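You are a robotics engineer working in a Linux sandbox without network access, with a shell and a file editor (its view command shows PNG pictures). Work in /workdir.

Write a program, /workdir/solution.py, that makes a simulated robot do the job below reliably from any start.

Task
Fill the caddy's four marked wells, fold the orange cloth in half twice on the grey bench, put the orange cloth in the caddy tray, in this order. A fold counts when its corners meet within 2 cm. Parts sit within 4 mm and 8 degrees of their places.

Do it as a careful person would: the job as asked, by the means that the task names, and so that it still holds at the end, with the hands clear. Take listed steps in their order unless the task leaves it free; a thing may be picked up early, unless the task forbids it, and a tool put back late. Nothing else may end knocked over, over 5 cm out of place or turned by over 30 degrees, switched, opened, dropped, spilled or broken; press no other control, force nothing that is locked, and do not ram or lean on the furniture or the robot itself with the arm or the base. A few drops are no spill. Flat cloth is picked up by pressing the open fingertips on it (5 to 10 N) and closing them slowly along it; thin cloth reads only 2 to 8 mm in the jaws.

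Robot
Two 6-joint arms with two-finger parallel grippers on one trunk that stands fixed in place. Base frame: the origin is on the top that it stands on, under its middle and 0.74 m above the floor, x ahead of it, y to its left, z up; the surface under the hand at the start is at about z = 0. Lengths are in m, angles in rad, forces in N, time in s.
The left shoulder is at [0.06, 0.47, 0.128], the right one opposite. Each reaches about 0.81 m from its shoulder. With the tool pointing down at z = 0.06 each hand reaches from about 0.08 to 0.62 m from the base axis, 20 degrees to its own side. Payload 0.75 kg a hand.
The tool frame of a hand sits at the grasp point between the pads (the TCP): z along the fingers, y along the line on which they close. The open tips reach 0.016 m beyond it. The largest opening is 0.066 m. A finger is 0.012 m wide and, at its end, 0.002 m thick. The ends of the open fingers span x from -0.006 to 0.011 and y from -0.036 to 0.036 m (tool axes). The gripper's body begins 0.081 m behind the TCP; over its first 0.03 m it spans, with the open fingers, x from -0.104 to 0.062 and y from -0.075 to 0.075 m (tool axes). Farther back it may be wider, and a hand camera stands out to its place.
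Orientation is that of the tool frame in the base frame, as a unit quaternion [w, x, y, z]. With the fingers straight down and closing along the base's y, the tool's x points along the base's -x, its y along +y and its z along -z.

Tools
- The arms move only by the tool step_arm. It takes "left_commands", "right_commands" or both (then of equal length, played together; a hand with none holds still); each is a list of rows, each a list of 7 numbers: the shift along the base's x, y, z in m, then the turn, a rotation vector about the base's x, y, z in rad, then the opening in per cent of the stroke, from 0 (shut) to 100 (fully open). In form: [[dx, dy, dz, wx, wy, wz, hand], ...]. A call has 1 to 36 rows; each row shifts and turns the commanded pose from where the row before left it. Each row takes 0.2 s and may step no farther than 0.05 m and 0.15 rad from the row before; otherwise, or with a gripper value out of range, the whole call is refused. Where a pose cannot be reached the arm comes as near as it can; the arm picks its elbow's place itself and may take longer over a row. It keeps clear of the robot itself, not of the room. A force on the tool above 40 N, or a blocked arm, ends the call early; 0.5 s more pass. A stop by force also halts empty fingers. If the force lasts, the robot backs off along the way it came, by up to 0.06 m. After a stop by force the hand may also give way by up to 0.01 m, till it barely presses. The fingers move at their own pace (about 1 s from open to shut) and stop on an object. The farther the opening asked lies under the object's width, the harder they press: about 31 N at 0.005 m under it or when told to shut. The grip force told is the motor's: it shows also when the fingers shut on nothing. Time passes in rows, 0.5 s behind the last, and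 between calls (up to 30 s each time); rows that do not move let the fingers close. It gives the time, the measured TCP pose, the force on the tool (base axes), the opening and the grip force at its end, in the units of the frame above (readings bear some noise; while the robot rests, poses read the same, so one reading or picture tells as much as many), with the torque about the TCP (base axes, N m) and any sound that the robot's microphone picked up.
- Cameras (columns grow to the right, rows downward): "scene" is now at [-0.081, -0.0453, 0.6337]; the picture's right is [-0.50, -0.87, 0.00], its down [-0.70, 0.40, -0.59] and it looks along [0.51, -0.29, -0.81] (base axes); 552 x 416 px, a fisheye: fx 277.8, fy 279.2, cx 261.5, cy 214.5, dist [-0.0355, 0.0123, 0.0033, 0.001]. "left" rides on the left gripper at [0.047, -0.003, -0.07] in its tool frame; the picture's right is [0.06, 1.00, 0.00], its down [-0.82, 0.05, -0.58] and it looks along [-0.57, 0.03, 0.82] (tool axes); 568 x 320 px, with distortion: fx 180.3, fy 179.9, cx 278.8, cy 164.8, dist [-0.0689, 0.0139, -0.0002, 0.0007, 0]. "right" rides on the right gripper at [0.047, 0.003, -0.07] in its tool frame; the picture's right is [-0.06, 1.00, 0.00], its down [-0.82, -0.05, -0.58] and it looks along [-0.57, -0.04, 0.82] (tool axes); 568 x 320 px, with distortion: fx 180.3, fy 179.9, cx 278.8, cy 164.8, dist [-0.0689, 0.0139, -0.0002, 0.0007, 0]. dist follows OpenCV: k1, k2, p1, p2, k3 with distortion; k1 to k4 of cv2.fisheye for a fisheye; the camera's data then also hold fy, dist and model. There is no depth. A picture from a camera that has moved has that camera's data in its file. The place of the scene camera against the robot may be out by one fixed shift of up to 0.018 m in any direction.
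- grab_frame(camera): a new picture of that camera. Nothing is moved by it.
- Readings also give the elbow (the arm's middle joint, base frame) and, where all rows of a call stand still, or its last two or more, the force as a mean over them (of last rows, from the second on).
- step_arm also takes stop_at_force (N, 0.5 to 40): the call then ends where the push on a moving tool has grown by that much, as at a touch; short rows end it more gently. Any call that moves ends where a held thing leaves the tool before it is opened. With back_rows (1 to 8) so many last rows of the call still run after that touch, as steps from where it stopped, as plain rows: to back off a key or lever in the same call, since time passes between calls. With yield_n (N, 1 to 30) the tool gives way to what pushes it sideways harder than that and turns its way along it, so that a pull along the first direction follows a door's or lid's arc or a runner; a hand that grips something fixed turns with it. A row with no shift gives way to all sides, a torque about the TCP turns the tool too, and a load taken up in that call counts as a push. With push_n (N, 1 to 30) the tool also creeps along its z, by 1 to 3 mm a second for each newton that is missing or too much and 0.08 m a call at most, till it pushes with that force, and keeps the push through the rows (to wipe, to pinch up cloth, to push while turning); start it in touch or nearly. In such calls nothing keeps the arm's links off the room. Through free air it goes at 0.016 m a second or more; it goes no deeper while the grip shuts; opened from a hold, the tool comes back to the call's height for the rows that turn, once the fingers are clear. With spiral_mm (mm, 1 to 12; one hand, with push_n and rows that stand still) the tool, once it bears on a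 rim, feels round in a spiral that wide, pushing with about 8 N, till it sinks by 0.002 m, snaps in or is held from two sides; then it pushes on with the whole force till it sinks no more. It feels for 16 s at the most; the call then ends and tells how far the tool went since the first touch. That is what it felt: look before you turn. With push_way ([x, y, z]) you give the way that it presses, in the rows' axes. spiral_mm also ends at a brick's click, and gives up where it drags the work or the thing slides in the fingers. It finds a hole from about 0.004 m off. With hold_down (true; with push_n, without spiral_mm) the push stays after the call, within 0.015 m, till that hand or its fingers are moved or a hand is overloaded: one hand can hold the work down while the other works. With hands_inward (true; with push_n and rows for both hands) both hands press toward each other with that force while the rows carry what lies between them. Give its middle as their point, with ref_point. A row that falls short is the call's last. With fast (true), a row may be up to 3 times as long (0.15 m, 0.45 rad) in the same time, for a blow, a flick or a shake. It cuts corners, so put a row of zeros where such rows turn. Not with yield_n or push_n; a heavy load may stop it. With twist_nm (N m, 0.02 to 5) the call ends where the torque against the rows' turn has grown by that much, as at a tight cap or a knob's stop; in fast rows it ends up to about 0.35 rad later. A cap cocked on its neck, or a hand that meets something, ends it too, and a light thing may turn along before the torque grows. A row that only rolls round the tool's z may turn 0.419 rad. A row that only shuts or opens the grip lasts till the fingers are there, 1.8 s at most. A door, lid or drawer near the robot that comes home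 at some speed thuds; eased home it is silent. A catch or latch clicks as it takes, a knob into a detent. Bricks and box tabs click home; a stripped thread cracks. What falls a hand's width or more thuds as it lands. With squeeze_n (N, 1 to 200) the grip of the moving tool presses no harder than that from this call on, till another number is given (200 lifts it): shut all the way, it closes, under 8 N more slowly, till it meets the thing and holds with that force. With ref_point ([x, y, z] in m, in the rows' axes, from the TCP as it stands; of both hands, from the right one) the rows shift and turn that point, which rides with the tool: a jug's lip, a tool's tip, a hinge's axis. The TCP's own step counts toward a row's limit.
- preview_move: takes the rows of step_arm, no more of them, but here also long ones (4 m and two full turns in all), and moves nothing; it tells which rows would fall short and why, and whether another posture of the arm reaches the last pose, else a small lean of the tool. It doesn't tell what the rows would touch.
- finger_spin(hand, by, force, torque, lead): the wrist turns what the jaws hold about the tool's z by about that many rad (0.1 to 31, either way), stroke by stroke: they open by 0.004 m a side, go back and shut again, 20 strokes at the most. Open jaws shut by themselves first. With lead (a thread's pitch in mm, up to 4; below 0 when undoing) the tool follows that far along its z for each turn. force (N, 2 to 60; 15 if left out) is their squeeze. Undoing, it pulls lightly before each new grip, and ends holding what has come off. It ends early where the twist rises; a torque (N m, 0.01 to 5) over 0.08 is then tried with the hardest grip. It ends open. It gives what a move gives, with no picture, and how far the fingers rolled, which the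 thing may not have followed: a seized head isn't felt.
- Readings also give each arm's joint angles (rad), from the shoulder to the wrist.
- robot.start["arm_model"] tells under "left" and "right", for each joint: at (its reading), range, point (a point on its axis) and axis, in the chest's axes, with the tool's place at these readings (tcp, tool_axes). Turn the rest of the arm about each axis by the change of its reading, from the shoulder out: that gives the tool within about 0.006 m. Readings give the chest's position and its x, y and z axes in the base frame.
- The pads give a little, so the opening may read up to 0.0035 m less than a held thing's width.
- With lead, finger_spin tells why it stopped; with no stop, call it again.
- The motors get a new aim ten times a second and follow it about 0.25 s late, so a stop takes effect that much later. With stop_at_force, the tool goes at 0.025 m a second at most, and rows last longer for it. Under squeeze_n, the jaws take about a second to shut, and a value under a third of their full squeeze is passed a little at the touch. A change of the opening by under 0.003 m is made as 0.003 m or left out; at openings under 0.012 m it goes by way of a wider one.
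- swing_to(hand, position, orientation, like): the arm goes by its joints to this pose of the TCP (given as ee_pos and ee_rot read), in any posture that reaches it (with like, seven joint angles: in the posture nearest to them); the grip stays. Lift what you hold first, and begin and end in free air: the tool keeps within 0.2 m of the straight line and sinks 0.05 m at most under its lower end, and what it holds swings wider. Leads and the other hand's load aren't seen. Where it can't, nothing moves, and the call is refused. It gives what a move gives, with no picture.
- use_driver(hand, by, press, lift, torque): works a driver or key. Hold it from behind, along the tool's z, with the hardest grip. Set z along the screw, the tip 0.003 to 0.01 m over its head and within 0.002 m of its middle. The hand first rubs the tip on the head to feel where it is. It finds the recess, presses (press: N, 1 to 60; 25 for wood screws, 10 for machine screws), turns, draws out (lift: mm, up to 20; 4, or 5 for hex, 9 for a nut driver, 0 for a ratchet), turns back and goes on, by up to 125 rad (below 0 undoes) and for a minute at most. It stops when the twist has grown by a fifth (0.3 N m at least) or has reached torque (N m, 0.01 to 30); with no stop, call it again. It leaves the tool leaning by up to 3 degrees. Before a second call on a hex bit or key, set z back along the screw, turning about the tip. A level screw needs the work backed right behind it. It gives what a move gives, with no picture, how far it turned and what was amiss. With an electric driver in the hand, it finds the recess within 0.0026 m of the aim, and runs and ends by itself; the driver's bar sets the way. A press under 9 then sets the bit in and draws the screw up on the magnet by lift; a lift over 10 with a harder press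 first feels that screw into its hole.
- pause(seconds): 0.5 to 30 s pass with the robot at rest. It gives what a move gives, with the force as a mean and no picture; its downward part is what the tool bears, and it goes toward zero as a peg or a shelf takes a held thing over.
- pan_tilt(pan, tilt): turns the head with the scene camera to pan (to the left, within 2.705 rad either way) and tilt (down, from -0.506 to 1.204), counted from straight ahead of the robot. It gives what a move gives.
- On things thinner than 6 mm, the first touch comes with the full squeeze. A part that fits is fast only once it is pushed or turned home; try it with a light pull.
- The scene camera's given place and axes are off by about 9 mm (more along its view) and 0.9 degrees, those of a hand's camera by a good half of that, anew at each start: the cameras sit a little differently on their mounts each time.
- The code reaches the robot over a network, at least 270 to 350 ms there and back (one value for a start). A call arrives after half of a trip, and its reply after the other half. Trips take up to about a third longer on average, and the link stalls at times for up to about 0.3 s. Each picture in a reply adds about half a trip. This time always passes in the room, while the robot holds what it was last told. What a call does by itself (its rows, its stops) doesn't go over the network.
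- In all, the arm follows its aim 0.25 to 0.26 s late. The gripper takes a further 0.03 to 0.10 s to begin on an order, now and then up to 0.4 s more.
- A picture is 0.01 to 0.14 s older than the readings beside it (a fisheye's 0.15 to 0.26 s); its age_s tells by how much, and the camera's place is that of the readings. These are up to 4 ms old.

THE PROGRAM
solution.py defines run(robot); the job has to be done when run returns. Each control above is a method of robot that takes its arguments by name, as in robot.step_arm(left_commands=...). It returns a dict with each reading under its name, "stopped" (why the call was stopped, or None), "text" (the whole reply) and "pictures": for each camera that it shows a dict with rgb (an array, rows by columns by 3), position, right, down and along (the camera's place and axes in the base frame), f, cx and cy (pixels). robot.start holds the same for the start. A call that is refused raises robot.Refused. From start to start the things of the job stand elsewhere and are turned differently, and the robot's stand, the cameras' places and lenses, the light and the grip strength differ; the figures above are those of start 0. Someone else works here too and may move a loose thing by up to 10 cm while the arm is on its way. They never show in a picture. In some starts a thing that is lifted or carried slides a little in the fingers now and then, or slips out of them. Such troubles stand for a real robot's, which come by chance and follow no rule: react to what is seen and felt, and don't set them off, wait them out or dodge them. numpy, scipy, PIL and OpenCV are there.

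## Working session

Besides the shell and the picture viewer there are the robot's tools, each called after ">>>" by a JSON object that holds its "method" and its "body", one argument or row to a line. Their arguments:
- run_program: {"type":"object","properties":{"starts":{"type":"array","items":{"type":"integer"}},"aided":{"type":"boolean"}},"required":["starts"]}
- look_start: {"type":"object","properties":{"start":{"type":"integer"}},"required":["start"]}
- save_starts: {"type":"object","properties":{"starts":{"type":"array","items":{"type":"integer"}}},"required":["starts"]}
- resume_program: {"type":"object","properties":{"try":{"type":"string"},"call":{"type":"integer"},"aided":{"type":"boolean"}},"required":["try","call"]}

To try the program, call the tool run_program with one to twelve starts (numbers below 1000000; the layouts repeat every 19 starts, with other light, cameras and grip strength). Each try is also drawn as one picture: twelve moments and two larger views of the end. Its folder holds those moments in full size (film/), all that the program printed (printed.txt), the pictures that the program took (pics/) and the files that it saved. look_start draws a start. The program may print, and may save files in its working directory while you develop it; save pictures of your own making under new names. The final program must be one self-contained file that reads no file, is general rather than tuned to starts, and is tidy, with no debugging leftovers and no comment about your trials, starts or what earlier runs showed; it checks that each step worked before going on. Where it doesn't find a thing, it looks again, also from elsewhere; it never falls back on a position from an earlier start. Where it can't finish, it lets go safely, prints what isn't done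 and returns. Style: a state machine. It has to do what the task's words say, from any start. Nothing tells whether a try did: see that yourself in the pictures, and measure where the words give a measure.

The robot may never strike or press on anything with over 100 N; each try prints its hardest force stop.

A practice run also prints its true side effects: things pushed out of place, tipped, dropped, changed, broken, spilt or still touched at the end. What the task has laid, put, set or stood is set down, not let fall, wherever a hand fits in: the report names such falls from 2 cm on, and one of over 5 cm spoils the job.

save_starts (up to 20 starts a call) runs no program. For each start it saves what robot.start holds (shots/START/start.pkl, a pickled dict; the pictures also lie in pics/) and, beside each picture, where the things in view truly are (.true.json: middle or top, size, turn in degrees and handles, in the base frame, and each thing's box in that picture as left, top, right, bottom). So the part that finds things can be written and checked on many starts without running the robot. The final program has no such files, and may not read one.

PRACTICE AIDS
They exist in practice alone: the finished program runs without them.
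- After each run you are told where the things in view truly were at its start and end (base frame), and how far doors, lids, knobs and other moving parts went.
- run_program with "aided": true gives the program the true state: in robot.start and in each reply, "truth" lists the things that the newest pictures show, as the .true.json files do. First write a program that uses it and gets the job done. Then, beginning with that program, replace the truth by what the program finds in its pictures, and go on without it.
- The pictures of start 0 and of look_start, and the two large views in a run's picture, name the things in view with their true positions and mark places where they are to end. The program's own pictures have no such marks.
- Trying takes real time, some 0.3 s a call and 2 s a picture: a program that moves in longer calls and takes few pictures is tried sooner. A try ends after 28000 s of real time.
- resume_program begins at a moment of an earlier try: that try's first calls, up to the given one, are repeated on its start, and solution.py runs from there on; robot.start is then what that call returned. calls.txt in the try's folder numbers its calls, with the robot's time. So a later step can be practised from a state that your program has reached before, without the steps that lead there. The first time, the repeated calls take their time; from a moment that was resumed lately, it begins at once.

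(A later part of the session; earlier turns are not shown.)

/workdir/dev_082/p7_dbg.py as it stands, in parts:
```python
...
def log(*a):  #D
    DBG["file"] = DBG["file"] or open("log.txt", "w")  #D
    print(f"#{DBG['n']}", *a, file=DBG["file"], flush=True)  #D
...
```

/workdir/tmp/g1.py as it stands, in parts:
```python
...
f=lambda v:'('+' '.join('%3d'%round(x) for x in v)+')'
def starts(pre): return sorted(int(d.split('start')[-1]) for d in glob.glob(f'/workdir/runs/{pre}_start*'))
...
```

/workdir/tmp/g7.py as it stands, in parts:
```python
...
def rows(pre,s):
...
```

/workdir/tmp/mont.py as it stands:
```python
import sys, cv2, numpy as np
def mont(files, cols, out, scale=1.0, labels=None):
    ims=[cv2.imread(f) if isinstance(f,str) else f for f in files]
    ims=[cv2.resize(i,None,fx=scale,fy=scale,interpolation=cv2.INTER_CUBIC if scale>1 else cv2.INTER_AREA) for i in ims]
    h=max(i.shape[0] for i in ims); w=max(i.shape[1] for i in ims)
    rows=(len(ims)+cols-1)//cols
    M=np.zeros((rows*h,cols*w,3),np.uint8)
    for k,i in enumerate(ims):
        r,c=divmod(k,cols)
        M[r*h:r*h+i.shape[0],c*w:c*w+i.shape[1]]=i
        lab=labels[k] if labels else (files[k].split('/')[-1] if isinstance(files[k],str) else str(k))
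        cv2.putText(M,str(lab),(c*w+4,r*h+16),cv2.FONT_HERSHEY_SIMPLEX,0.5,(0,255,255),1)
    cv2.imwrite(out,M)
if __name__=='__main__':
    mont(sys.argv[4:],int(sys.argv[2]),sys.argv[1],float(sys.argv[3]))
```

View /workdir/tmp/a.png

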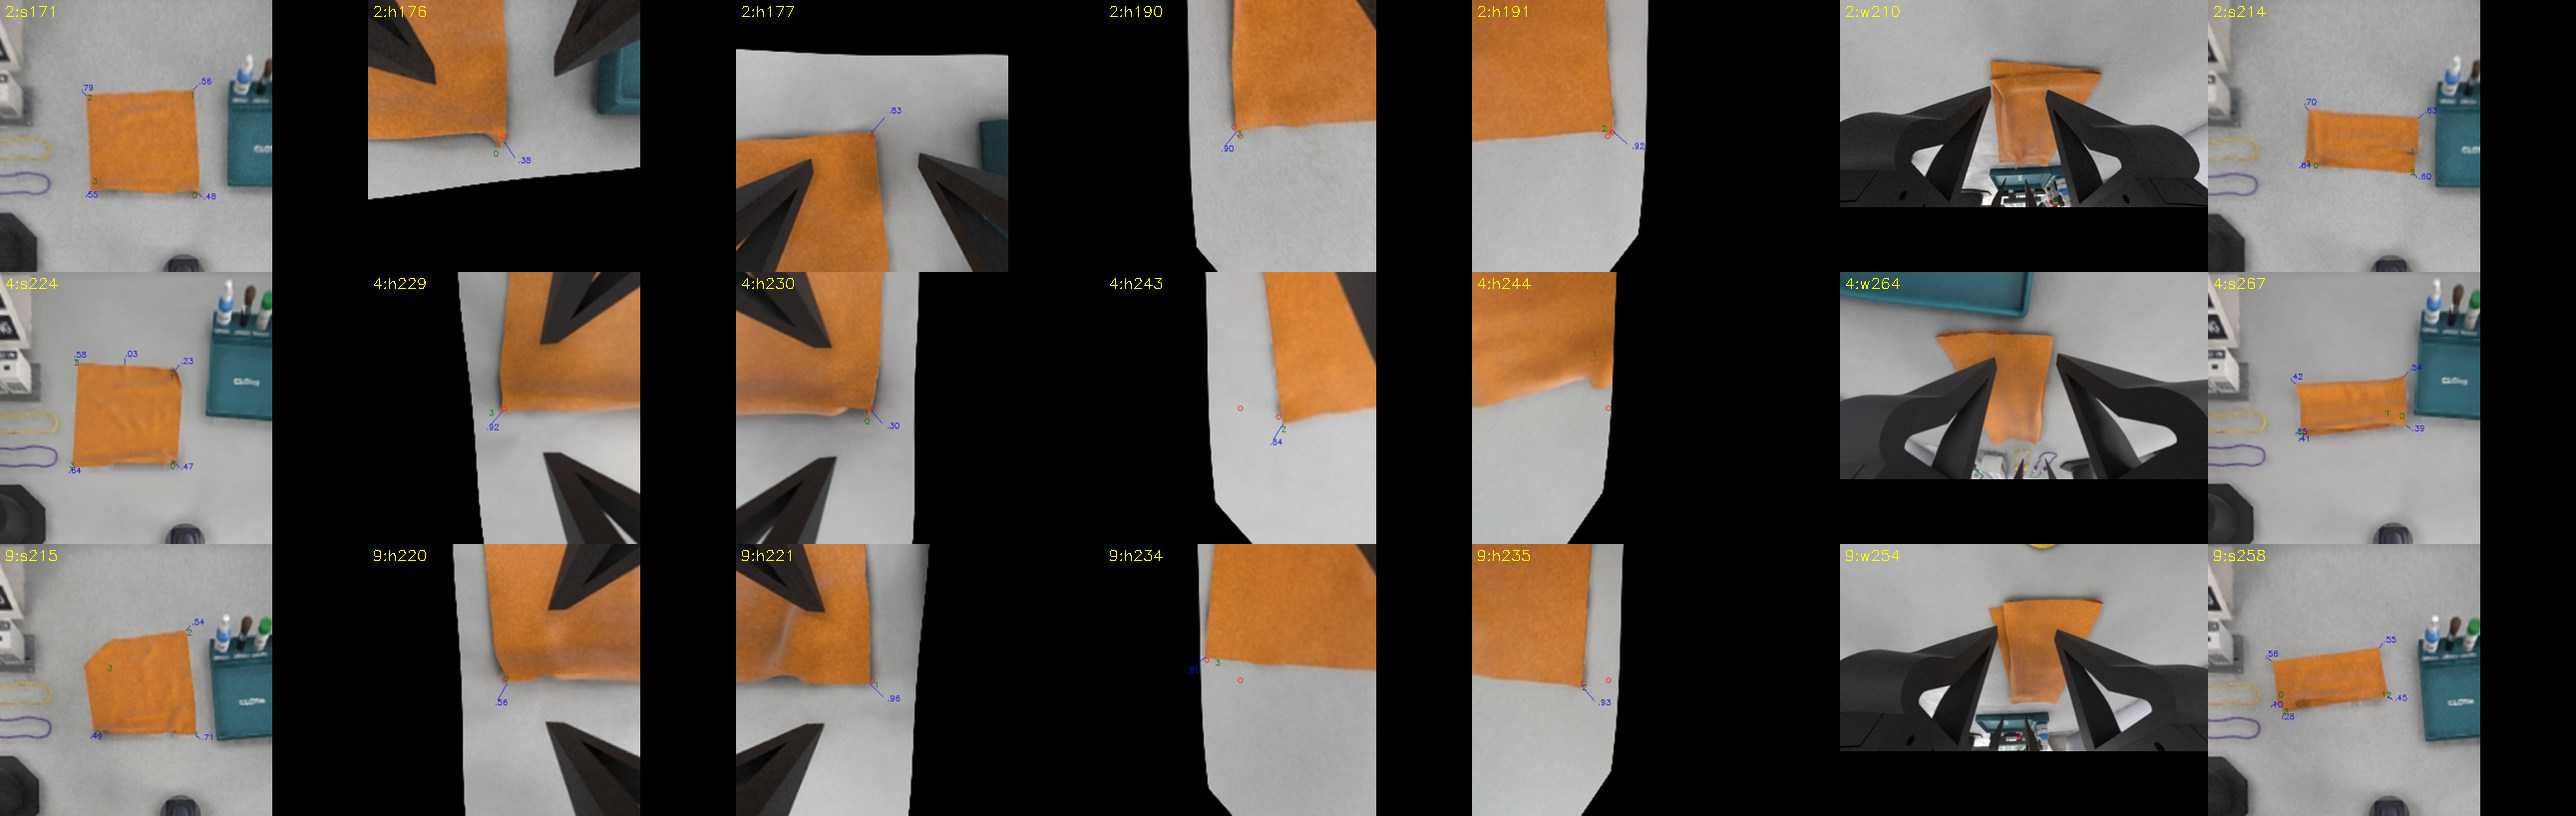

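```bash
cd /workdir/tmp; cat > m2.py <<'EOF'
import sys,glob,re,numpy as np
pres=sorted({d.split('/')[-1].split('_')[0] for d in glob.glob('/workdir/runs/*_start*')})
for pre in pres:
    z=[];xy=[]
    for d in sorted(glob.glob(f'/workdir/runs/{pre}_*')):
        try: t=open(d+'/log.txt').read()
        except: continue
        for l in re.findall(r'#\d+ T FOLD2 .*',t)[:1]:
            c=np.array([[int(v) for v in g.split()] for g in re.findall(r'\[([-\d ]+)\]',l.split('meet')[0])],float)
            z.append(int(c[:,2].max()-c[:,2].min())); xy.append(int(np.linalg.norm(c[:,None,:2]-c[:,:2],axis=2).max()))
    if z: print(pre,'dz',z,'xy',xy)
EOF
python m2.py; for d in 076 080 081; do grep -n -E '^(LANDING|FLIP|PITCH|END_SPAN)' ../dev_$d/p[59]*.py | cut -c1-170; done
```

```text
021 dz [18, 13] xy [85, 145]
023 dz [53] xy [50]
031 dz [13, 5, 17] xy [63, 52, 18]
033 dz [9] xy [34]
034 dz [14] xy [47]
036 dz [6] xy [39]
037 dz [10] xy [117]
038 dz [15] xy [17]
039 dz [20, 15, 24, 26, 21, 21, 14, 16, 28] xy [36, 47, 58, 37, 21, 64, 22, 29, 27]
040 dz [0] xy [35]
041 dz [15] xy [26]
042 dz [19] xy [25]
043 dz [15] xy [28]
044 dz [17] xy [121]
045 dz [17] xy [155]
046 dz [2] xy [43]
047 dz [4] xy [53]
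048 dz [26] xy [178]
049 dz [3] xy [53]
053 dz [17] xy [21]
054 dz [24] xy [21]
056 dz [12] xy [38]
057 dz [9] xy [59]
058 dz [3] xy [212]
059 dz [13] xy [23]
060 dz [11] xy [19]
061 dz [27] xy [15]
062 dz [10] xy [11]
063 dz [14] xy [9]
064 dz [12, 18, 12, 20, 8, 20, 10, 14] xy [33, 25, 20, 41, 40, 9, 35, 26]
066 dz [24] xy [34]
070 dz [12] xy [28]
071 dz [15] xy [27]
072 dz [20] xy [33]
074 dz [14] xy [29]
075 dz [13] xy [22]
076 dz [5, 6, 13, 11, 17, 12, 19, 18, 13] xy [34, 16, 34, 34, 27, 13, 30, 13, 40]
077 dz [16] xy [23]
078 dz [17] xy [30]
079 dz [17] xy [57]
080 dz [7, 11, 4, 5, 8, 16, 23, 6, 10, 17, 16] xy [70, 29, 11, 71, 55, 75, 21, 20, 31, 84, 24]
081 dz [12, 15, 16, 16, 40, 14, 10, 14, 16] xy [48, 44, 46, 30, 137, 83, 63, 48, 68]
082 dz [15, 24, 18, 16, 16, 19, 25, 11, 20, 10, 20, 9] xy [18, 35, 8, 20, 19, 24, 38, 94, 69, 38, 18, 54]
../dev_076/p5_cloth.py:7:END_SPAN = 0.08             # about as far apart the fingertips hold the end of the strip that the first fold makes
../dev_076/p5_cloth.py:8:PITCH = 0.65                # how far the fingers point back when they let the strip's end go
../dev_076/p9_fold.py:17:FLIP = ((0.03, 0.055), (0.0, 0.095), (0.07, 0.11, 0.1), (0.125, 0.09, 0.3), (0.17, 0.055, 0.35), (0.175, 0.04, 0.35))
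../dev_080/p5_cloth.py:7:END_SPAN = 0.08             # about as far apart the fingertips hold the end of the strip that the first fold makes
../dev_080/p5_cloth.py:8:PITCH = 0.65                # how far the fingers point back when they let the strip's end go
../dev_080/p9_fold.py:17:FLIP = ((0.03, 0.055), (0.0, 0.095), (0.07, 0.11, 0.1), (0.125, 0.09, 0.3), (0.17, 0.055, 0.35), (0.175, 0.04, 0.35))
../dev_081/p5_cloth.py:7:END_SPAN = 0.08             # about as far apart the fingertips hold the end of the strip that the first fold makes
../dev_081/p5_cloth.py:8:PITCH = 0.65                # how far the fingers point back when they let an edge go
../dev_081/p9_fold.py:15:FLIP = ((0.03, 0.055), (0.0, 0.095), (0.07, 0.105))     # the same from the pinch, to raise half of the strip
../dev_081/p9_fold.py:17:LANDING = ((-0.063, 0.062, 0.3), (-0.027, 0.032, PITCH), (0.0, 0.016, PITCH))
```

```bash
cd /workdir/tmp; cat g6.py; cat > g15.py <<'EOF'
# carry: corners relative to a1 in the packet's axes (x along pull, y across)
import sys,re,numpy as np
from g1 import starts,f
from g7 import rows
pre=sys.argv[1]
for s in sys.argv[2:] or starts(pre):
    L=rows(pre,s); I=[i for i,x in enumerate(L) if x['tag']=='FOLD2']
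    if not I: continue
    i=I[-1]; t=open(f'/workdir/runs/{pre}_start{s}/log.txt').read()
    m=re.findall(r'CARRY \[(.*?)\] \[(.*?)\]',t)
    if not m: continue
    pull=np.array(m[-1][1].split(),float); R=np.array([pull,np.cross([0,0,1],pull),[0,0,1]])
    j=max(k for k in range(i) if L[k]['tag']=='hang'); c=L[j]['c']; o=np.argsort(-c[:,2]); b,a=o[:2],o[2:]
    k=max(k for k in range(i) if L[k]['tag']=='before'); c=L[k]['c']; a0,a1=sorted(a,key=lambda n:c[n,0]); b0,b1=sorted(b,key=lambda n:c[n,0])
    print('--',s,re.findall(r'spine (.*)',t)[-1:], re.findall(r'HOLD right (\S+)',t)[-1])
    for x in L[i:]:
        if x['c'] is not None and x['tag'] in('before','pinched','carry','STOWED','LAST'):
            c=x['c']; o=c[a1]*[1,1,0]
            print('  %3d %-7s'%(x['n'],x['tag']),'a0',f(R@(c[a0]-o)),'b0',f(R@(c[b0]-o)),'b1',f(R@(c[b1]-o)),'a1',f(c[a1]-o))
EOF
python g15.py 082 1 7 13 14 16 17 6 10
```

```text
# the carry: corners against a0 in the frame (pull, left of pull, z)
exec(open('/workdir/tmp/g1.py').read().replace("__name__=='__main__'","0"))
for pre in sys.argv[1:]:
  for s in starts(pre):
    L=Ts(pre,s); F=[i for i,x in enumerate(L) if x[0]=='FOLD2']
    if not F: continue
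    i=F[-1]; j=max(k for k in range(i) if L[k][0]=='before'); cb=L[j][2]; o=np.argsort(cb[:,0]); near=list(o[:2]); far=list(o[2:])
    h=max(k for k in range(j) if L[k][0]=='hang'); top=set(np.argsort(-L[h][2][:,2])[:2])
    a1,b1=sorted(near,key=lambda k:k in top); a0,b0=sorted(far,key=lambda k:k in top)
    print('--',s)
    for x in L[i:]:
        if x[2] is not None:
            c=x[2]; d=np.linalg.norm(c[:,None]-c,axis=2).max(); d2=np.linalg.norm((c[:,None]-c)[...,:2],axis=2).max()
            print('   %-8s'%x[0],'a0',f(c[a0]),'b0',f(c[b0]-c[a0]),'b1',f(c[b1]-c[a0]),'a1',f(c[a1]-c[a0]),'max %d xy %d'%(d,d2))
-- 1 ['0.2 9 0'] 0.0031
  281 before  a0 ( -6  -5  17) b0 (  0   0   3) b1 (  9   6   2) a1 (  0   0   1)
  291 pinched a0 ( -4  -7  17) b0 ( -1  -1   2) b1 (  9   6   2) a1 (  0   0   1)
  293 carry   a0 ( -4  -6  16) b0 (  0  -2   3) b1 ( 11   4   2) a1 (  0   0   1)
  294 carry   a0 ( -8  -3  19) b0 (  3  -1   9) b1 ( 11   4  13) a1 (  0   0   2)
  295 carry   a0 (  0  -7  21) b0 (  5  -2   7) b1 ( 16   5   6) a1 (  0   0   5)
  296 carry   a0 ( -1  -7  22) b0 (  4  -2   7) b1 ( 15   5   6) a1 (  0   0   5)
  298 STOWED  a0 ( -1  -7  22) b0 (  4  -2   7) b1 ( 15   5   6) a1 (  0   0   5)
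  303 LAST    a0 ( -1  -7  22) b0 (  4  -2   7) b1 ( 15   5   6) a1 (  0   0   5)
-- 7 ['0.2 9 0'] 0.0025
  314 before  a0 ( -5 -14  20) b0 (  0   4   3) b1 (  9  -2   3) a1 (  0   0   1)
  326 pinched a0 ( -3 -17  18) b0 ( -4   2   2) b1 ( 10   1   3) a1 (  0   0   1)
  328 carry   a0 ( -6 -17  18) b0 ( -5   3   2) b1 (  9   0   3) a1 (  0   0   1)
  329 carry   a0 ( -8 -11  12) b0 ( -1   5   2) b1 ( 13   1   6) a1 (  0   0   1)
  330 carry   a0 (  0  -7  20) b0 ( -1   6   8) b1 ( 14   4   6) a1 (  0   0   6)
  331 carry   a0 (  0  -7  20) b0 ( -1   7   8) b1 ( 15   4   6) a1 (  0   0   6)
  333 STOWED  a0 ( -1  -8  20) b0 ( -2   6   7) b1 ( 14   4   6) a1 (  0   0   6)
  338 LAST    a0 ( -1  -8  20) b0 ( -2   6   7) b1 ( 14   4   6) a1 (  0   0   6)
-- 13 ['0.1 9 0'] 0.0035
  309 before  a0 (  2  -6  18) b0 ( -5  -5   9) b1 (  3  -2   3) a1 (  0   0   1)
  318 pinched a0 (  5 -10  21) b0 ( -3  -7  11) b1 (  4  -2   3) a1 (  0   0   1)
  320 carry   a0 (  3  -7  18) b0 ( -3  -7   9) b1 (  5   0   3) a1 (  0   0   1)
  321 carry   a0 (  8  -5  36) b0 (  2  -5  23) b1 ( 14  -2  11) a1 (  0   0   1)
  322 carry   a0 ( 18  -3  26) b0 ( 12  -4  16) b1 ( 18   1   7) a1 (  0   0   5)
  323 carry   a0 ( 18  -3  28) b0 ( 11  -4  16) b1 ( 18   1   7) a1 (  0   0   5)
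  325 STOWED  a0 ( 17  -3  25) b0 ( 10  -4  14) b1 ( 17   1   7) a1 (  0   0   5)
  330 LAST    a0 ( 17  -3  25) b0 ( 10  -4  14) b1 ( 17   1   7) a1 (  0   0   5)
-- 14 ['0.4 9 0'] 0.0038
  344 before  a0 ( 10 -16  21) b0 (  8   1  14) b1 ( 12 -18   2) a1 (  0   0   4)
  353 pinched a0 ( 13 -15  21) b0 (  9   2  14) b1 ( 14 -15   2) a1 (  0   0   3)
  355 carry   a0 ( 14 -15  22) b0 (  8   2  14) b1 ( 16 -14   2) a1 (  0   0   4)
  356 carry   a0 (  9 -12  20) b0 (  7   4  11) b1 ( 17 -13   3) a1 (  0   0   3)
  357 carry   a0 ( 20 -16  28) b0 ( 15   2  23) b1 ( 18 -13   6) a1 (  0   0   8)
  358 carry   a0 ( 18 -15  28) b0 ( 14   2  24) b1 ( 18 -12   6) a1 (  0   0   8)
  360 STOWED  a0 ( 19 -15  28) b0 ( 14   2  24) b1 ( 19 -12   6) a1 (  0   0   8)
  365 LAST    a0 ( 19 -15  28) b0 ( 14   2  24) b1 ( 19 -12   6) a1 (  0   0   8)
-- 16 ['0.2 9 0'] 0.0049
  355 before  a0 ( 12 -16  21) b0 ( 17  -7   9) b1 (  9  -3   4) a1 (  0   0   5)
  364 pinched a0 ( 11 -21  21) b0 ( 14  -9   8) b1 (  9  -3   4) a1 (  0   0   5)
  366 carry   a0 (  9 -19  19) b0 ( 14  -9   5) b1 (  9  -3   4) a1 (  0   0   5)
  367 carry   a0 (  3 -19  25) b0 ( 12  -8  11) b1 ( 11  -2   3) a1 (  0   0   1)
  368 carry   a0 ( 14 -19  26) b0 ( 16  -9  12) b1 ( 12  -1   7) a1 (  0   0   9)
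  369 carry   a0 ( 14 -20  28) b0 ( 15  -8  12) b1 ( 11  -1   7) a1 (  0   0   9)
  371 STOWED  a0 ( 14 -20  28) b0 ( 16  -9  12) b1 ( 11  -1   7) a1 (  0   0   9)
  376 LAST    a0 ( 14 -20  28) b0 ( 16  -9  12) b1 ( 11  -1   7) a1 (  0   0   9)
-- 17 ['0.2 9 0'] 0.004
  351 before  a0 (  0  -4  20) b0 ( -8  14   6) b1 (  4  -7   2) a1 (  0   0   1)
  361 pinched a0 (  0  -5  20) b0 ( -9  14   6) b1 (  4  -7   2) a1 (  0   0   1)
  363 carry   a0 ( -1  -4  20) b0 ( -9  15   5) b1 (  4  -7   2) a1 (  0   0   1)
  364 carry   a0 ( -2  -2  21) b0 ( -2  18   4) b1 ( 13  -4   8) a1 (  0   0   3)
  365 carry   a0 (  9  -1  25) b0 (  1  19  10) b1 ( 16  -2   6) a1 (  0   0   9)
  366 carry   a0 (  9   1  25) b0 (  0  20   9) b1 ( 16  -1   6) a1 (  0   0   8)
  368 STOWED  a0 (  8   0  25) b0 (  0  19   9) b1 ( 16  -1   6) a1 (  0   0   8)
  373 LAST    a0 (  8   0  25) b0 (  0  19   9) b1 ( 16  -1   6) a1 (  0   0   8)
-- 6 ['0.2 9 0'] 0.0029
  300 before  a0 (  6  22  11) b0 ( 24  23   1) b1 ( -2  -7  11) a1 (  0   0   8)
  309 pinched a0 ( 23  21  11) b0 ( 30  16   1) b1 ( -3  -6  11) a1 (  0   0   8)
  311 carry   a0 ( 19  22   5) b0 ( 30  15   1) b1 ( -2  -6  11) a1 (  0   0   8)
  312 carry   a0 ( 26  33  28) b0 ( 27  23  12) b1 ( -4  -6  13) a1 (  0   0   8)
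  313 carry   a0 ( 33  35  14) b0 ( 22  29   5) b1 (  0  -2  15) a1 (  0   0  12)
  314 carry   a0 ( 31  36  15) b0 ( 22  29   5) b1 (  0  -2  15) a1 (  0   0  12)
  316 STOWED  a0 ( 32  37  15) b0 ( 22  29   5) b1 (  0  -2  15) a1 (  0   0  12)
  321 LAST    a0 ( 32  37  15) b0 ( 22  29   5) b1 (  0  -2  15) a1 (  0   0  12)
-- 10 ['0.2 0 0'] 0.0027
  321 before  a0 ( 18 -20  27) b0 ( 26  16  12) b1 ( 27  -9   2) a1 (  0   0   6)
  331 pinched a0 ( 23 -19  27) b0 ( 25  19  12) b1 ( 28  -5   2) a1 (  0   0   6)
  333 carry   a0 ( 31 -10  23) b0 ( 32  27  10) b1 ( 28   1   3) a1 (  0   0   6)
  334 carry   a0 ( 42  16  25) b0 ( 46  51  15) b1 ( 28   9   3) a1 (  0   0   6)
  335 carry   a0 ( 38  15  24) b0 ( 37  50  13) b1 ( 12   9  10) a1 (  0   0  31)
  336 carry   a0 ( 37  14  23) b0 ( 38  50  13) b1 ( 12   9   9) a1 (  0   0  30)
  338 STOWED  a0 ( 37  16  23) b0 ( 38  50  13) b1 ( 12   9   9) a1 (  0   0  30)
  343 LAST    a0 ( 37  16  23) b0 ( 38  50  13) b1 ( 12   9   9) a1 (  0   0  30)
```

```bash
cd /workdir; for d in 039 056 062 064 076 080; do echo == $d; grep -n -A16 'def stow_cloth' dev_$d/p*.py | grep -v '#D' | cut -c1-190; grep -h '^STOW' dev_$d/p*.py; done; cd tmp; python g15.py 064 2>&1 | grep -E '^--|before|STOWED'; python g15.py 076 2>&1 | grep -E '^--|before|STOWED'
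```

```text
== 039
== 056
== 062
== 064
dev_064/p9_fold.py:512:    def stow_cloth(self):
dev_064/p9_fold.py-513-        """Draws the cloth over the tray's wall and sets it down beyond the middle, so that its tail comes in too."""
dev_064/p9_fold.py-514-        arms, hand, pull = self.arms, "right", self.lead.facing
dev_064/p9_fold.py-515-        tray = level(self.caddy.at(Caddy.TRAY))
dev_064/p9_fold.py-517-        for distance, height in STOW:
dev_064/p9_fold.py-518-            arms.move({hand: [self.spine_pose(tray + distance * pull + height * UP, pull)]}, 0.012, 1.0)
dev_064/p9_fold.py-521-        arms.work_jaws({hand: [0.01, 0.018, 0.026]}, {hand: np.tile(0.004 * pull, (3, 1))})
dev_064/p9_fold.py-522-        arms.shift({hand: 0.12 * UP}, 0.03)
dev_064/p9_fold.py-524-        return self.check_tray
dev_064/p9_fold.py-525-
dev_064/p9_fold.py-526-    def check_tray(self):
dev_064/p9_fold.py-527-        """From above, a cloth that lies in the tray has the caddy all round it. Any other is slid farther in."""
dev_064/p9_fold.py-528-        arms, hand, tray = self.arms, "right", level(self.caddy.at(Caddy.TRAY))
STOW = ((-0.12, 0.042), (-0.03, 0.04), (0.05, 0.025), (0.05, 0.014))     # the same from the tray's middle
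== 076
dev_076/p9_fold.py:507:    def stow_cloth(self):
dev_076/p9_fold.py-508-        """Draws the cloth over the tray's wall and sets it down beyond the middle, so that its tail comes in too."""
dev_076/p9_fold.py-509-        arms, hand, pull = self.arms, "right", self.lead.facing
dev_076/p9_fold.py-510-        tray = level(self.caddy.at(Caddy.TRAY))
dev_076/p9_fold.py-512-        for distance, height in STOW:
dev_076/p9_fold.py-513-            arms.move({hand: [self.spine_pose(tray + distance * pull + height * UP, pull)]}, 0.012, 1.0)
dev_076/p9_fold.py-515-        arms.work_jaws({hand: [0.01, 0.018, 0.026]}, {hand: np.tile(0.004 * pull, (3, 1))})
dev_076/p9_fold.py-516-        arms.shift({hand: 0.12 * UP}, 0.03)
dev_076/p9_fold.py-518-        return self.check_tray
dev_076/p9_fold.py-519-
dev_076/p9_fold.py-520-    def check_tray(self):
dev_076/p9_fold.py-521-        """From above, a cloth that lies in the tray has the caddy all round it. Any other is slid farther in."""
dev_076/p9_fold.py-522-        arms, hand, tray = self.arms, "right", level(self.caddy.at(Caddy.TRAY))
dev_076/p9_fold.py-523-        self.tries["tray"] += 1
STOW = ((-0.12, 0.042), (-0.03, 0.04), (0.05, 0.025), (0.05, 0.014))     # the same from the tray's middle
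== 080
dev_080/p9_fold.py:579:    def stow_cloth(self):
dev_080/p9_fold.py-580-        """Draws the cloth over the tray's wall and sets it down beyond the middle, so that its tail comes in too."""
dev_080/p9_fold.py-581-        arms, hand, pull = self.arms, "right", self.lead.facing
dev_080/p9_fold.py-582-        tray = level(self.caddy.at(Caddy.TRAY))
dev_080/p9_fold.py-584-        for distance, height in STOW:
dev_080/p9_fold.py-585-            arms.move({hand: [self.spine_pose(tray + distance * pull + height * UP, pull)]}, 0.012, 1.0)
dev_080/p9_fold.py-587-        arms.work_jaws({hand: [0.01, 0.018, 0.026]}, {hand: np.tile(0.004 * pull, (3, 1))})
dev_080/p9_fold.py-588-        arms.shift({hand: 0.12 * UP}, 0.03)
dev_080/p9_fold.py-590-        return self.check_tray
dev_080/p9_fold.py-591-
dev_080/p9_fold.py-592-    def check_tray(self):
dev_080/p9_fold.py-593-        """From above, a cloth that lies in the tray has the caddy all round it. Any other is slid farther in."""
dev_080/p9_fold.py-594-        arms, hand, tray = self.arms, "right", level(self.caddy.at(Caddy.TRAY))
dev_080/p9_fold.py-595-        self.tries["tray"] += 1
STOW = ((-0.12, 0.042), (-0.03, 0.04), (0.05, 0.025), (0.05, 0.014))     # the same from the tray's middle
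-- 0 ['0.0 0 0'] 0.004
  237 before  a0 (-11  -7   1) b0 (-16   4   1) b1 (  9 -15  12) a1 (  0   0  14)
  250 STOWED  a0 (-32  -2   5) b0 (-28   2   9) b1 (  9 -14  16) a1 (  0   0  15)
-- 1 ['0.2 9 0'] 0.0022
  375 before  a0 (  1 -23   1) b0 ( 17 -17   4) b1 (  9 -13  11) a1 (  0   0  21)
  388 STOWED  a0 (-10 -21   5) b0 (  5 -16  10) b1 (  8 -13  18) a1 (  0   0  25)
-- 2 ['0.2 9 0'] 0.002
  248 before  a0 ( -4  10   1) b0 ( -6  -1   1) b1 ( 34  -6  21) a1 (  0   0  21)
  260 STOWED  a0 (-80  55  18) b0 (-89  63   3) b1 ( 31  -7  30) a1 (  0   0  20)
-- 6 ['0.2 9 0'] 0.0038
  262 before  a0 ( -3  -5   1) b0 ( -8  -5   7) b1 ( -6  -3  21) a1 (  0   0  20)
  275 STOWED  a0 (-13   4   5) b0 (-14   1  10) b1 ( -6   1  25) a1 (  0   0  19)
-- 9 ['0.3 9 0'] 0.008
  240 before  a0 (-24   7   1) b0 (-28  -3   6) b1 (-18  -8  10) a1 (  0   0  16)
  254 STOWED  a0 (-52  21   5) b0 (-52  10  10) b1 (-26  -2  14) a1 (  0   0  22)
-- 13 ['0.1 9 0'] 0.0027
  270 before  a0 ( -4 -14   1) b0 (-20  -6   1) b1 ( -7 -12   6) a1 (  0   0  14)
  283 STOWED  a0 (-29  -5   5) b0 (-26  -2   7) b1 ( -9  -9   9) a1 (  0   0  15)
-- 1 ['0.2 9 0'] 0.0037
  264 before  a0 (  7   1   6) b0 (-21   3   1) b1 (-27  -7   5) a1 (  0   0   1)
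  282 STOWED  a0 ( 14  10  13) b0 (-14  14   6) b1 (-19   4  10) a1 (  0   0   5)
-- 2 ['0.2 9 0'] 0.0032
  330 before  a0 (  6  -2  13) b0 (  2  -5  13) b1 ( -7  -1   2) a1 (  0   0   1)
  346 STOWED  a0 ( 12   6  19) b0 (  9  -2  18) b1 (  6   8   8) a1 (  0   0   7)
-- 5 ['0.1 9 0'] 0.0029
  351 before  a0 (  1  16  20) b0 ( -2  30   9) b1 ( -6   4   7) a1 (  0   0   1)
  366 STOWED  a0 (  7  25  19) b0 ( -1  30  14) b1 ( -2   4  11) a1 (  0   0   5)
-- 7 ['0.2 9 0'] 0.0027
  329 before  a0 (  3  -5  21) b0 (  4   7   8) b1 ( 12   6   4) a1 (  0   0   5)
  348 STOWED  a0 (  7   1  24) b0 (  8  13  12) b1 ( 14  12   5) a1 (  0   0  10)
-- 9 ['0.2 9 0'] 0.0025
  311 before  a0 ( 40   7   6) b0 ( 21  24  15) b1 (  8   5   4) a1 (  0   0   1)
  326 STOWED  a0 ( 44  -4  11) b0 ( 31  20  19) b1 ( 15   4   8) a1 (  0   0   5)
-- 11 ['0.2 9 0'] 0.0035
  386 before  a0 ( 16   1  10) b0 ( 12   8  10) b1 (  7   9   4) a1 (  0   0   4)
  402 STOWED  a0 ( 23   7  12) b0 ( 19  13  12) b1 ( 15  14   6) a1 (  0   0  13)
-- 16 ['0.3 0 0'] 0.0068
  396 before  a0 ( 13 -19  19) b0 ( 18   9  15) b1 ( -4 -18  17) a1 (  0   0   6)
  413 STOWED  a0 (111  69  20) b0 (108  92  16) b1 (  5 -15  22) a1 (  0   0  12)
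-- 17 ['0.2 9 0'] 0.0042
  339 before  a0 ( 19  30  12) b0 ( -9  25   1) b1 (  8   3   4) a1 (  0   0   4)
  355 STOWED  a0 ( 23  35  12) b0 ( -2  28  12) b1 ( 17   8   5) a1 (  0   0   9)
-- 18 ['0.1 9 0'] 0.0029
  426 before  a0 (  2 -15  18) b0 (-13  -2   1) b1 ( -5  11   3) a1 (  0   0   1)
  442 STOWED  a0 ( 27  -4  22) b0 (  6   6  10) b1 (  6  14   5) a1 (  0   0   5)
```

```bash
cd /workdir; awk '/^#17[1-9] |^#18[0-7] /' runs/082_start2/log.txt | cut -c1-230
```

```text
#171 overview caddy 0.6613039338210247
#171 TRUTH 0.91 [ 0.202 -0.036  0.001  0.468 -0.03   0.009  0.462  0.243  0.001  0.241  0.229  0.001]
#171 lane 0.09 0.22668718400242563 [-0.005  -0.0081  0.    ]
#171 AREA 0.99 0 [(3, 290), (0, 280), (0, 290), (0, 280)] [(0.7, -87), (0.9, 3)]
#171 T survey 0.91 0.015 [202 -36   1] [468 -30   9] [462 243   1] [241 229   1] meet []
#171 == STATE judge_open 326.2 air duster
#171 PAIR 0.7 275 -87 [(np.float64(0.5), 3, 9), (np.float64(2.2), -177, 17)]
#171 == STATE lift_cloth 326.2 air duster
#172    move left [ 0.215  -0.04    0.1168] lag [ -0.4   1.4 -11.2] [ 2.8 -0.2  0.4] F [-2.4, 0.2, -3.2] 0.0656 0.1
#172    move right [ 0.4304 -0.0298  0.1159] lag [ 7.6 -6.4  4.5] [-0.6  2.1 -0.8] F [-0.1, 1.5, 3.7] 0.066 0.0
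#173 TRUTH 0.91 [ 0.202 -0.036  0.001  0.468 -0.03   0.009  0.462  0.243  0.001  0.241  0.229  0.001]
#174 TRUTH 0.91 [ 0.202 -0.036  0.001  0.468 -0.03   0.009  0.462  0.243  0.001  0.241  0.229  0.001]
#175    move left [ 0.2382 -0.0367  0.0418] lag [ 2.8  0.6 12.8] [-1.  -0.7  0.8] F [0.6, -5.2, 3.9] 0.0656 0.1
#175    move right [ 0.4447 -0.0263  0.0409] lag [-4.   0.8  2.9] [ 0.4 -0.1  0.1] F [0.3, 0.8, 3.7] 0.066 0.0
#176 TRUTH 0.91 [ 0.202 -0.036  0.001  0.468 -0.03   0.009  0.462  0.243  0.001  0.241  0.229  0.001]
#176 corner left 0.39 0.38 [ 0.211  -0.0431  0.    ] off [3. 2. 0.] vis 0.1 used -0.0 true (0, array([-9,  7,  1]))
#177 TRUTH 0.91 [ 0.202 -0.036  0.001  0.468 -0.03   0.009  0.462  0.243  0.001  0.241  0.229  0.001]
#177 corner right 0.79 0.83 [ 0.4692 -0.0307  0.    ] off [-13.   2.   0.] vis -0.5 used -0.5 true (1, array([-1,  1,  9]))
#177 T before 0.91 0.015 [202 -36   1] [468 -30   9] [462 243   1] [241 229   1] meet []
#178    move left [ 0.233  -0.037   0.0238] lag [2.  1.3 1.2] [-0.5  0.1  0.1] F [1.3, -1.9, 3.3] 0.0596 0.0
#178    move right [ 0.4482 -0.027   0.0229] lag [-2.5 -0.9 -2.2] [-0.3  0.1 -0. ] F [-2.2, -2.5, 2.3] 0.06 0.1
#178    settle [array([-2. , -1.3, -1.2]), array([2.5, 0.9, 2.2])]
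#179    grip left 0.06 1.5 [ 0.2348 -0.037   0.0186] [1.2, -4.3, 13.2]
#179    grip right 0.06 0.1 [ 0.4477 -0.0255  0.0177] [-0.1, 2.4, 10.1]
#180    grip left 0.06 0.3 [ 0.2348 -0.037   0.0186] [0.2, 0.7, 9.0]
#180    grip right 0.06 0.4 [ 0.4477 -0.0255  0.0177] [-0.2, 2.7, 9.5]
#181    grip left 0.0596 0.1 [ 0.2344 -0.0371  0.0212] [2.4, -8.7, 11.9]
#181    grip right 0.0602 0.9 [ 0.448  -0.0269  0.0202] [1.8, 5.6, 12.2]
#182    grip left 0.0592 0.1 [ 0.2353 -0.0376  0.0188] [-3.7, 13.9, 8.5]
#182    grip right 0.0598 0.1 [ 0.4474 -0.0238  0.0199] [-7.9, -10.9, 7.5]
#183    grip left 0.0588 0.1 [ 0.2349 -0.0371  0.0176] [2.2, -7.2, 10.7]
#183    grip right 0.0598 0.1 [ 0.4489 -0.024   0.0173] [5.6, 8.6, 11.5]
#183 level left [np.float64(5.0), np.float64(2.6)] 1.3 miss 0.041 y_z 0.029
#183 level right [np.float64(6.0), np.float64(5.6)] 3.1 miss 0.006 y_z -0.012
#183 touch left [-2.  -0.2 -0.5]
#183 touch right [ 1.2 -3.  -1.1]
#184    grip left 0.0068 8.6 [ 0.2341 -0.0126  0.0178] [4.4, -13.5, 9.3]
#184    grip right 0.0028 33.3 [0.4489 0.0013 0.0181] [-8.9, -11.9, 9.2]
#185    grip left 0.0066 8.1 [ 0.2341 -0.0125  0.0178] [4.5, -11.9, 10.5]
#185    grip right 0.0028 32.7 [0.4489 0.0014 0.0181] [-8.2, -12.2, 10.4]
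#185 closed left [-2.4 24.4 -0.6] 0.0066
#185 closed right [  2.5 -28.4  -1.3] 0.0028
#186    move left [0.2331 0.0074 0.0448] lag [ -3.    5.7 -10.5] [0.5 0.4 0. ] F [4.5, -13.8, -3.0] 0.0022 32.8
#186    move right [0.4479 0.0213 0.0451] lag [-4.7  0.9 -5.5] [-0.4  0.3 -0.2] F [-11.2, -16.5, -0.8] 0.0028 33.1
#186 T peeled 0.72 0.038 [197  12  18] [461  25  22] [466 233   1] [246 221   1] meet []
#186 PINCH 224 {'left': np.float64(0.01999475923762678), 'right': np.float64(0.006955308958270106)} [np.float64(0.38), np.float64(0.83)]
#186 HOLD left 0.0022 32.8 (0, array([-32,  -3,   0]))
#186 HOLD right 0.0028 33.1 (1, array([10,  2, -3]))
#187    move left [0.3422 0.2115 0.1962] lag [-6.3 -6.  -1.9] [ 0.8  2.8 -0.7] F [0.2, -6.8, -4.2] 0.0022 33.1
#187    move right [ 0.3422 -0.0315  0.1962] lag [ -6.3   9.6 -11.6] [-2.2  0.4  1.4] F [9.9, 19.2, 2.6] 0.0028 32.7
#187 == STATE lay_half 356.5 air duster
```

```bash
cd /workdir/tmp; cat raw.py; python raw.py 082 4 0.9 2:191,194,197,211 9:234,237,240,254 3:278,281,294,295
```

```text
# raw.py PREFIX cols scale start:n ... raw pictures by the log's call number
import sys,glob,pickle,os
sys.path.insert(0,'/workdir/tmp')
from mont import mont
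pre,cols,scale=sys.argv[1:4]; fs=[];lb=[]
for a in sys.argv[4:]:
    s,ns=a.split(':'); r=f'/workdir/runs/{pre}_start{s}'; f=open(r+'/data.pkl','rb'); grabs=[]
    try:
        while 1:
            d=pickle.load(f)
            if d['name']=='grab_frame': grabs.append(d['n'])
    except EOFError: pass
    pics=sorted(glob.glob(r+'/pics/*.png'),key=lambda x:int(os.path.basename(x).split('_')[0]))[-len(grabs):]
    for n in ns.split(','):
        i=min(range(len(grabs)),key=lambda i:abs(grabs[i]-int(n))); fs.append(pics[i]); lb.append(f'{s}:{grabs[i]}')
mont(fs,int(cols),'/workdir/tmp/a.png',float(scale),lb)
```

View /workdir/tmp/a.png

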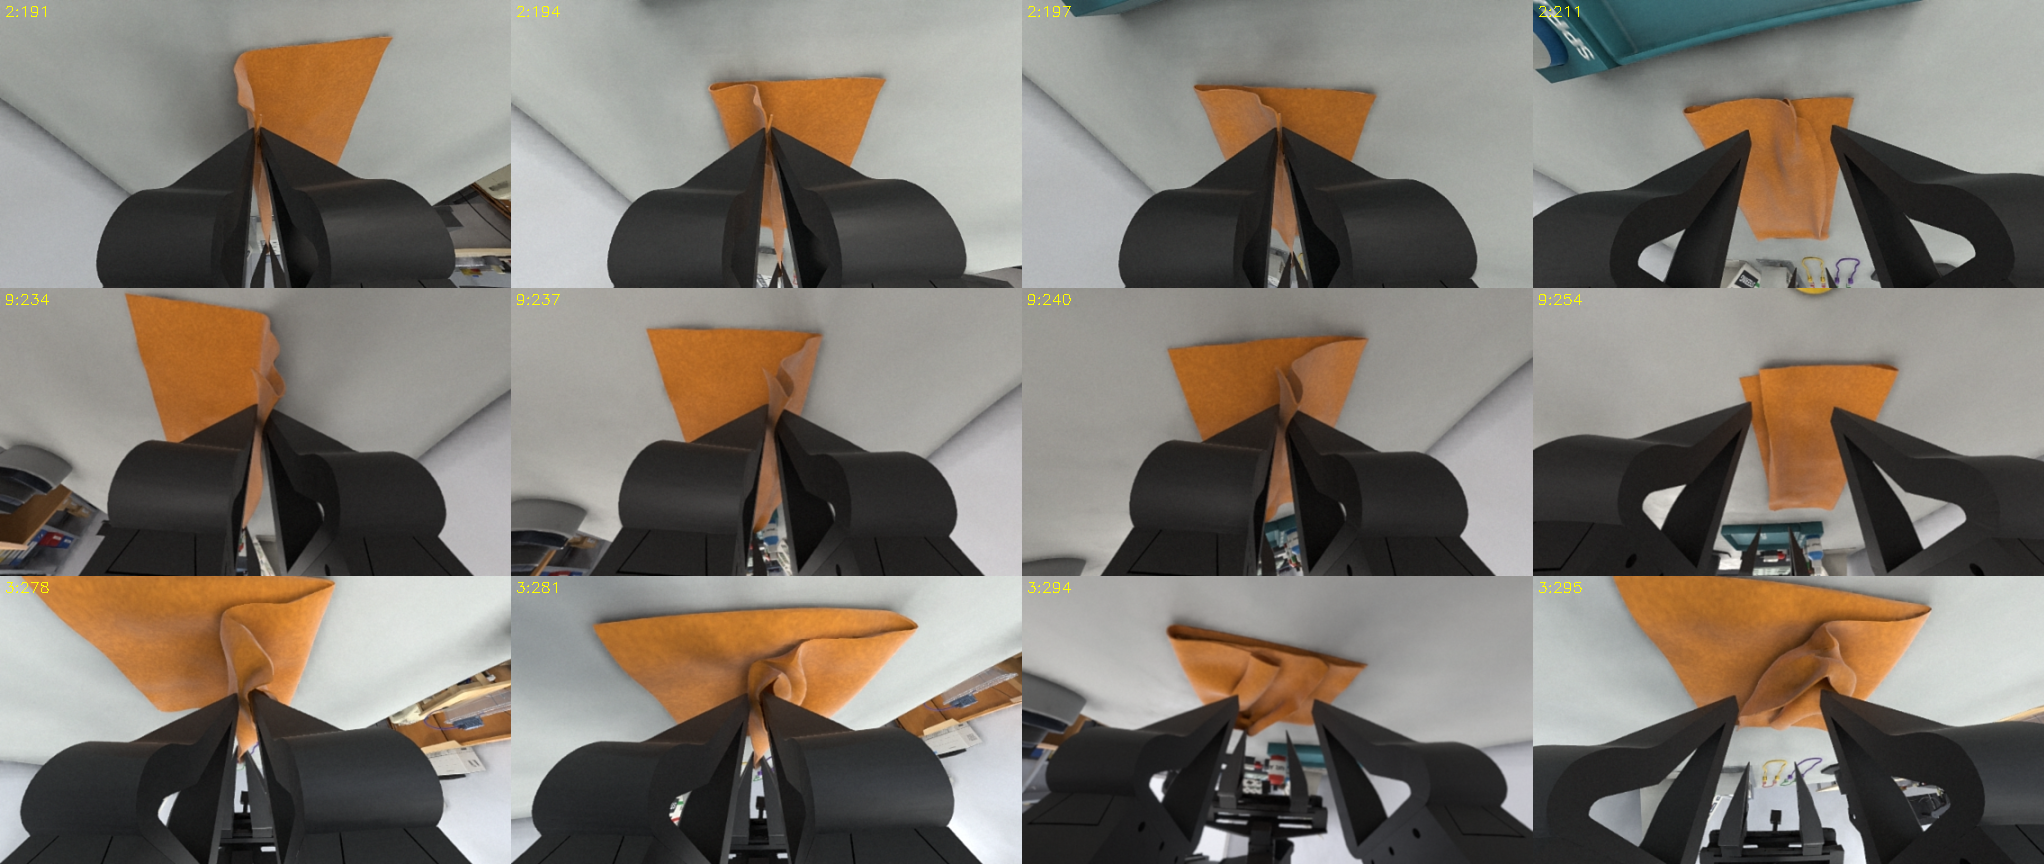

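```bash
cd /workdir/tmp; cat > g16.py <<'EOF'
# sighting errors of the lower corners (target - truth), and hand error at each station
import sys,re,numpy as np
from g1 import starts,f
from g7 import rows
pre=sys.argv[1]
for fold in (1,2):
 for s in sys.argv[2:] or starts(pre):
    L=rows(pre,s); I=[i for i,x in enumerate(L) if x['tag']=='FOLD%d'%fold]
    if not I: continue
    i=I[-1]; k=max(k for k in range(i) if L[k]['tag']==('short' if fold==1 else 'over')); c=L[k]['c']; lo=np.argsort(c[:,2])[:2]; lo=sorted(lo,key=lambda n:-c[n,1])
    o='%d %2d '%(fold,s); sg=-1 if fold==1 else 1
    for x in L[k:i]:
        if x['c'] is not None: c=x['c']; t=x.get('tips')
        if x['tag']=='LOWER':
            g=[1000*np.array(v.split(','),float) for v in re.findall(r'\(array\(\[(.*?)\]\)',x['l'])]
            if fold==1: o+=' | err'+f((g[0]-c[lo[0]])[:2]*[sg,1])+f((g[1]-c[lo[1]])[:2]*[sg,1])+' tip %4d%4d'%tuple(sg*(t[n]-c[lo[n]])[0] for n in (0,1))
            else: m=c[lo].mean(0); o+=' | err'+f((g[0]-m)[:2])+' tip'+f(t[0]-m*[1,1,0])
    print(o)
EOF
python g16.py 082; grep -h EDGES ../runs/082_start3/log.txt ../runs/082_start2/log.txt | tail -28
```

```text
1  1  | err(-14  11)( 11   2) tip -157-152 | err( -8   7)(  2   0) tip  -93 -74 | err( -2  -2)( -2  -4) tip  -55 -43
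1  2  | err( -5   4)(  3  -6) tip -137-129 | err( -3   0)(  2  -5) tip  -81 -81 | err( -1  -5)(  0  -4) tip  -46 -52
1  3  | err(  4 -10)( 23   3) tip -162-156 | err(  0  -3)(  7  -7) tip  -78 -57 | err( -1  -1)( -1 -13) tip  -47 -38
1  4  | err(-10   4)( 22 -42) tip -155 -93 | err( -2  -4)( 19 -45) tip  -92 -54 | err(  3 -10)( 24 -49) tip  -52 -20
1  6  | err(  0  14)( -2  -5) tip -151-138 | err(  2   6)( -3  -4) tip  -79 -90 | err(  3   1)(-17  -2) tip  -41 -62
1  7  | err(-10  -3)( -3  -3) tip -162-147 | err( -4  -5)( -2  -2) tip  -89 -85 | err(  0  -8)( -2  -2) tip  -52 -49
1  9  | err( -2   9)( -3   1) tip -124-142 | err( -3   7)( -1   6) tip  -84 -82 | err( -4   5)(  1   9) tip  -59 -39
1 10  | err( 12   8)( 20 -13) tip -157-128 | err(  5   8)( 20  -8) tip  -72 -62 | err(  0  12)( 14  -8) tip  -42 -26
1 13  | err(  0  10)( 13  -2) tip -154-147 | err( -2   7)(  5  -4) tip  -82 -72 | err( -2   5)(  0  -6) tip  -51 -42
1 14  | err(  5  -6)( 30  23) tip -151-159 | err( -2  -2)(  8   4) tip  -77 -51 | err( -1   0)(  1  -4) tip  -46 -39
1 16  | err(  2  -9)(-22  14) tip -148-169 | err(  0  -5)( 14   6) tip -110 -85 | err(  2  -5)(  3  -5) tip  -63 -29
1 17  | err(  8  -8)(  3 -21) tip -149-121 | err(  5  -3)( -5 -14) tip  -79 -80 | err(  3   1)( -8 -12) tip  -44 -47
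2  1  | err( 15  -2) tip(-142 -32 106) | err(  4   7) tip(-67 -28  64) | err( -6  13) tip(-42 -19  35)
2  2  | err(  1   1) tip(-143  -7 104) | err(  3   1) tip(-85  -2  66) | err(  4   3) tip(-46  -8  34)
2  3  | err(-14   3) tip(-144 -42 104) | err( -8   4) tip(-92 -31  66) | err( -6   2) tip(-60 -24  36)
2  4  | err(  8  36) tip(-140 -50 105) | err(  4   5) tip(-68  -7  67) | err(  3   5) tip(-42 -16  33)
2  6  | err( 12   9) tip(-126 -44 108) | err(  3   0) tip(-68 -27  64) | err(  1   2) tip(-41 -28  35)
2  7  | err(  2  28) tip(-139 -28 105) | err(  0  10) tip(-75  -9  64) | err(  0   9) tip(-47 -13  36)
2  9  | err( -2  50) tip(-142 -45 106) | err( -3  28) tip(-74   2  70) | err(-14  26) tip(-48  -5  32)
2 10  | err( -2  30) tip(-112 -59 108) | err(  1   8) tip(-78 -18  70) | err(  6   6) tip(-44 -24  31)
2 13  | err( 10  -3) tip(-128 -30 106) | err( 11  -8) tip(-78 -17  65) | err( 10  -5) tip(-37 -27  35)
2 14  | err(  5   5) tip(-131 -44 107) | err( 11   4) tip(-76 -29  64) | err( 12   4) tip(-33 -24  36)
2 16  | err( 10   3) tip(-141 -52 107) | err(  9   2) tip(-70 -31  64) | err(  5   4) tip(-34 -28  35)
2 17  | err(  0  -7) tip(-114 -64 107) | err(  3   5) tip(-74 -50  70) | err( 10   2) tip(-43 -25  32)
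#184 EDGES left [ 29. -36.] [0.91]
#185 EDGES right [ 10. -18.] []
#220 EDGES left [30. -4.] [0.93]
#221 EDGES right [41.  8.] [0.84]
#223 EDGES left [-4.  7.] [0.94]
#224 EDGES right [-17.  -9.] [0.92]
#226 EDGES left [-2.  2.] [0.97]
#227 EDGES right [-8. -6.] [0.92]
#274 EDGES left [-0. nan] []
#275 EDGES right [ 4. nan] []
#277 EDGES left [6. 0.] [0.96]
#278 EDGES right [15. nan] []
#280 EDGES left [ 8. -4.] [0.95]
#281 EDGES right [5. 2.] [0.83]
#190 EDGES left [-7.  5.] [0.9]
#191 EDGES right [-3. -3.] [0.92]
#193 EDGES left [-1. -5.] [0.95]
#194 EDGES right [ 5. -1.] [0.93]
#196 EDGES left [-1. -8.] [0.91]
#197 EDGES right [ 5. -3.] [0.9]
#243 EDGES left [  9. -41.] [0.67]
#244 EDGES right [17. nan] []
#246 EDGES left [3. 0.] [0.85]
#247 EDGES right [-14.   6.] [0.76]
#249 EDGES left [-0.  2.] [0.89]
#250 EDGES right [-0.  3.] [0.76]
```

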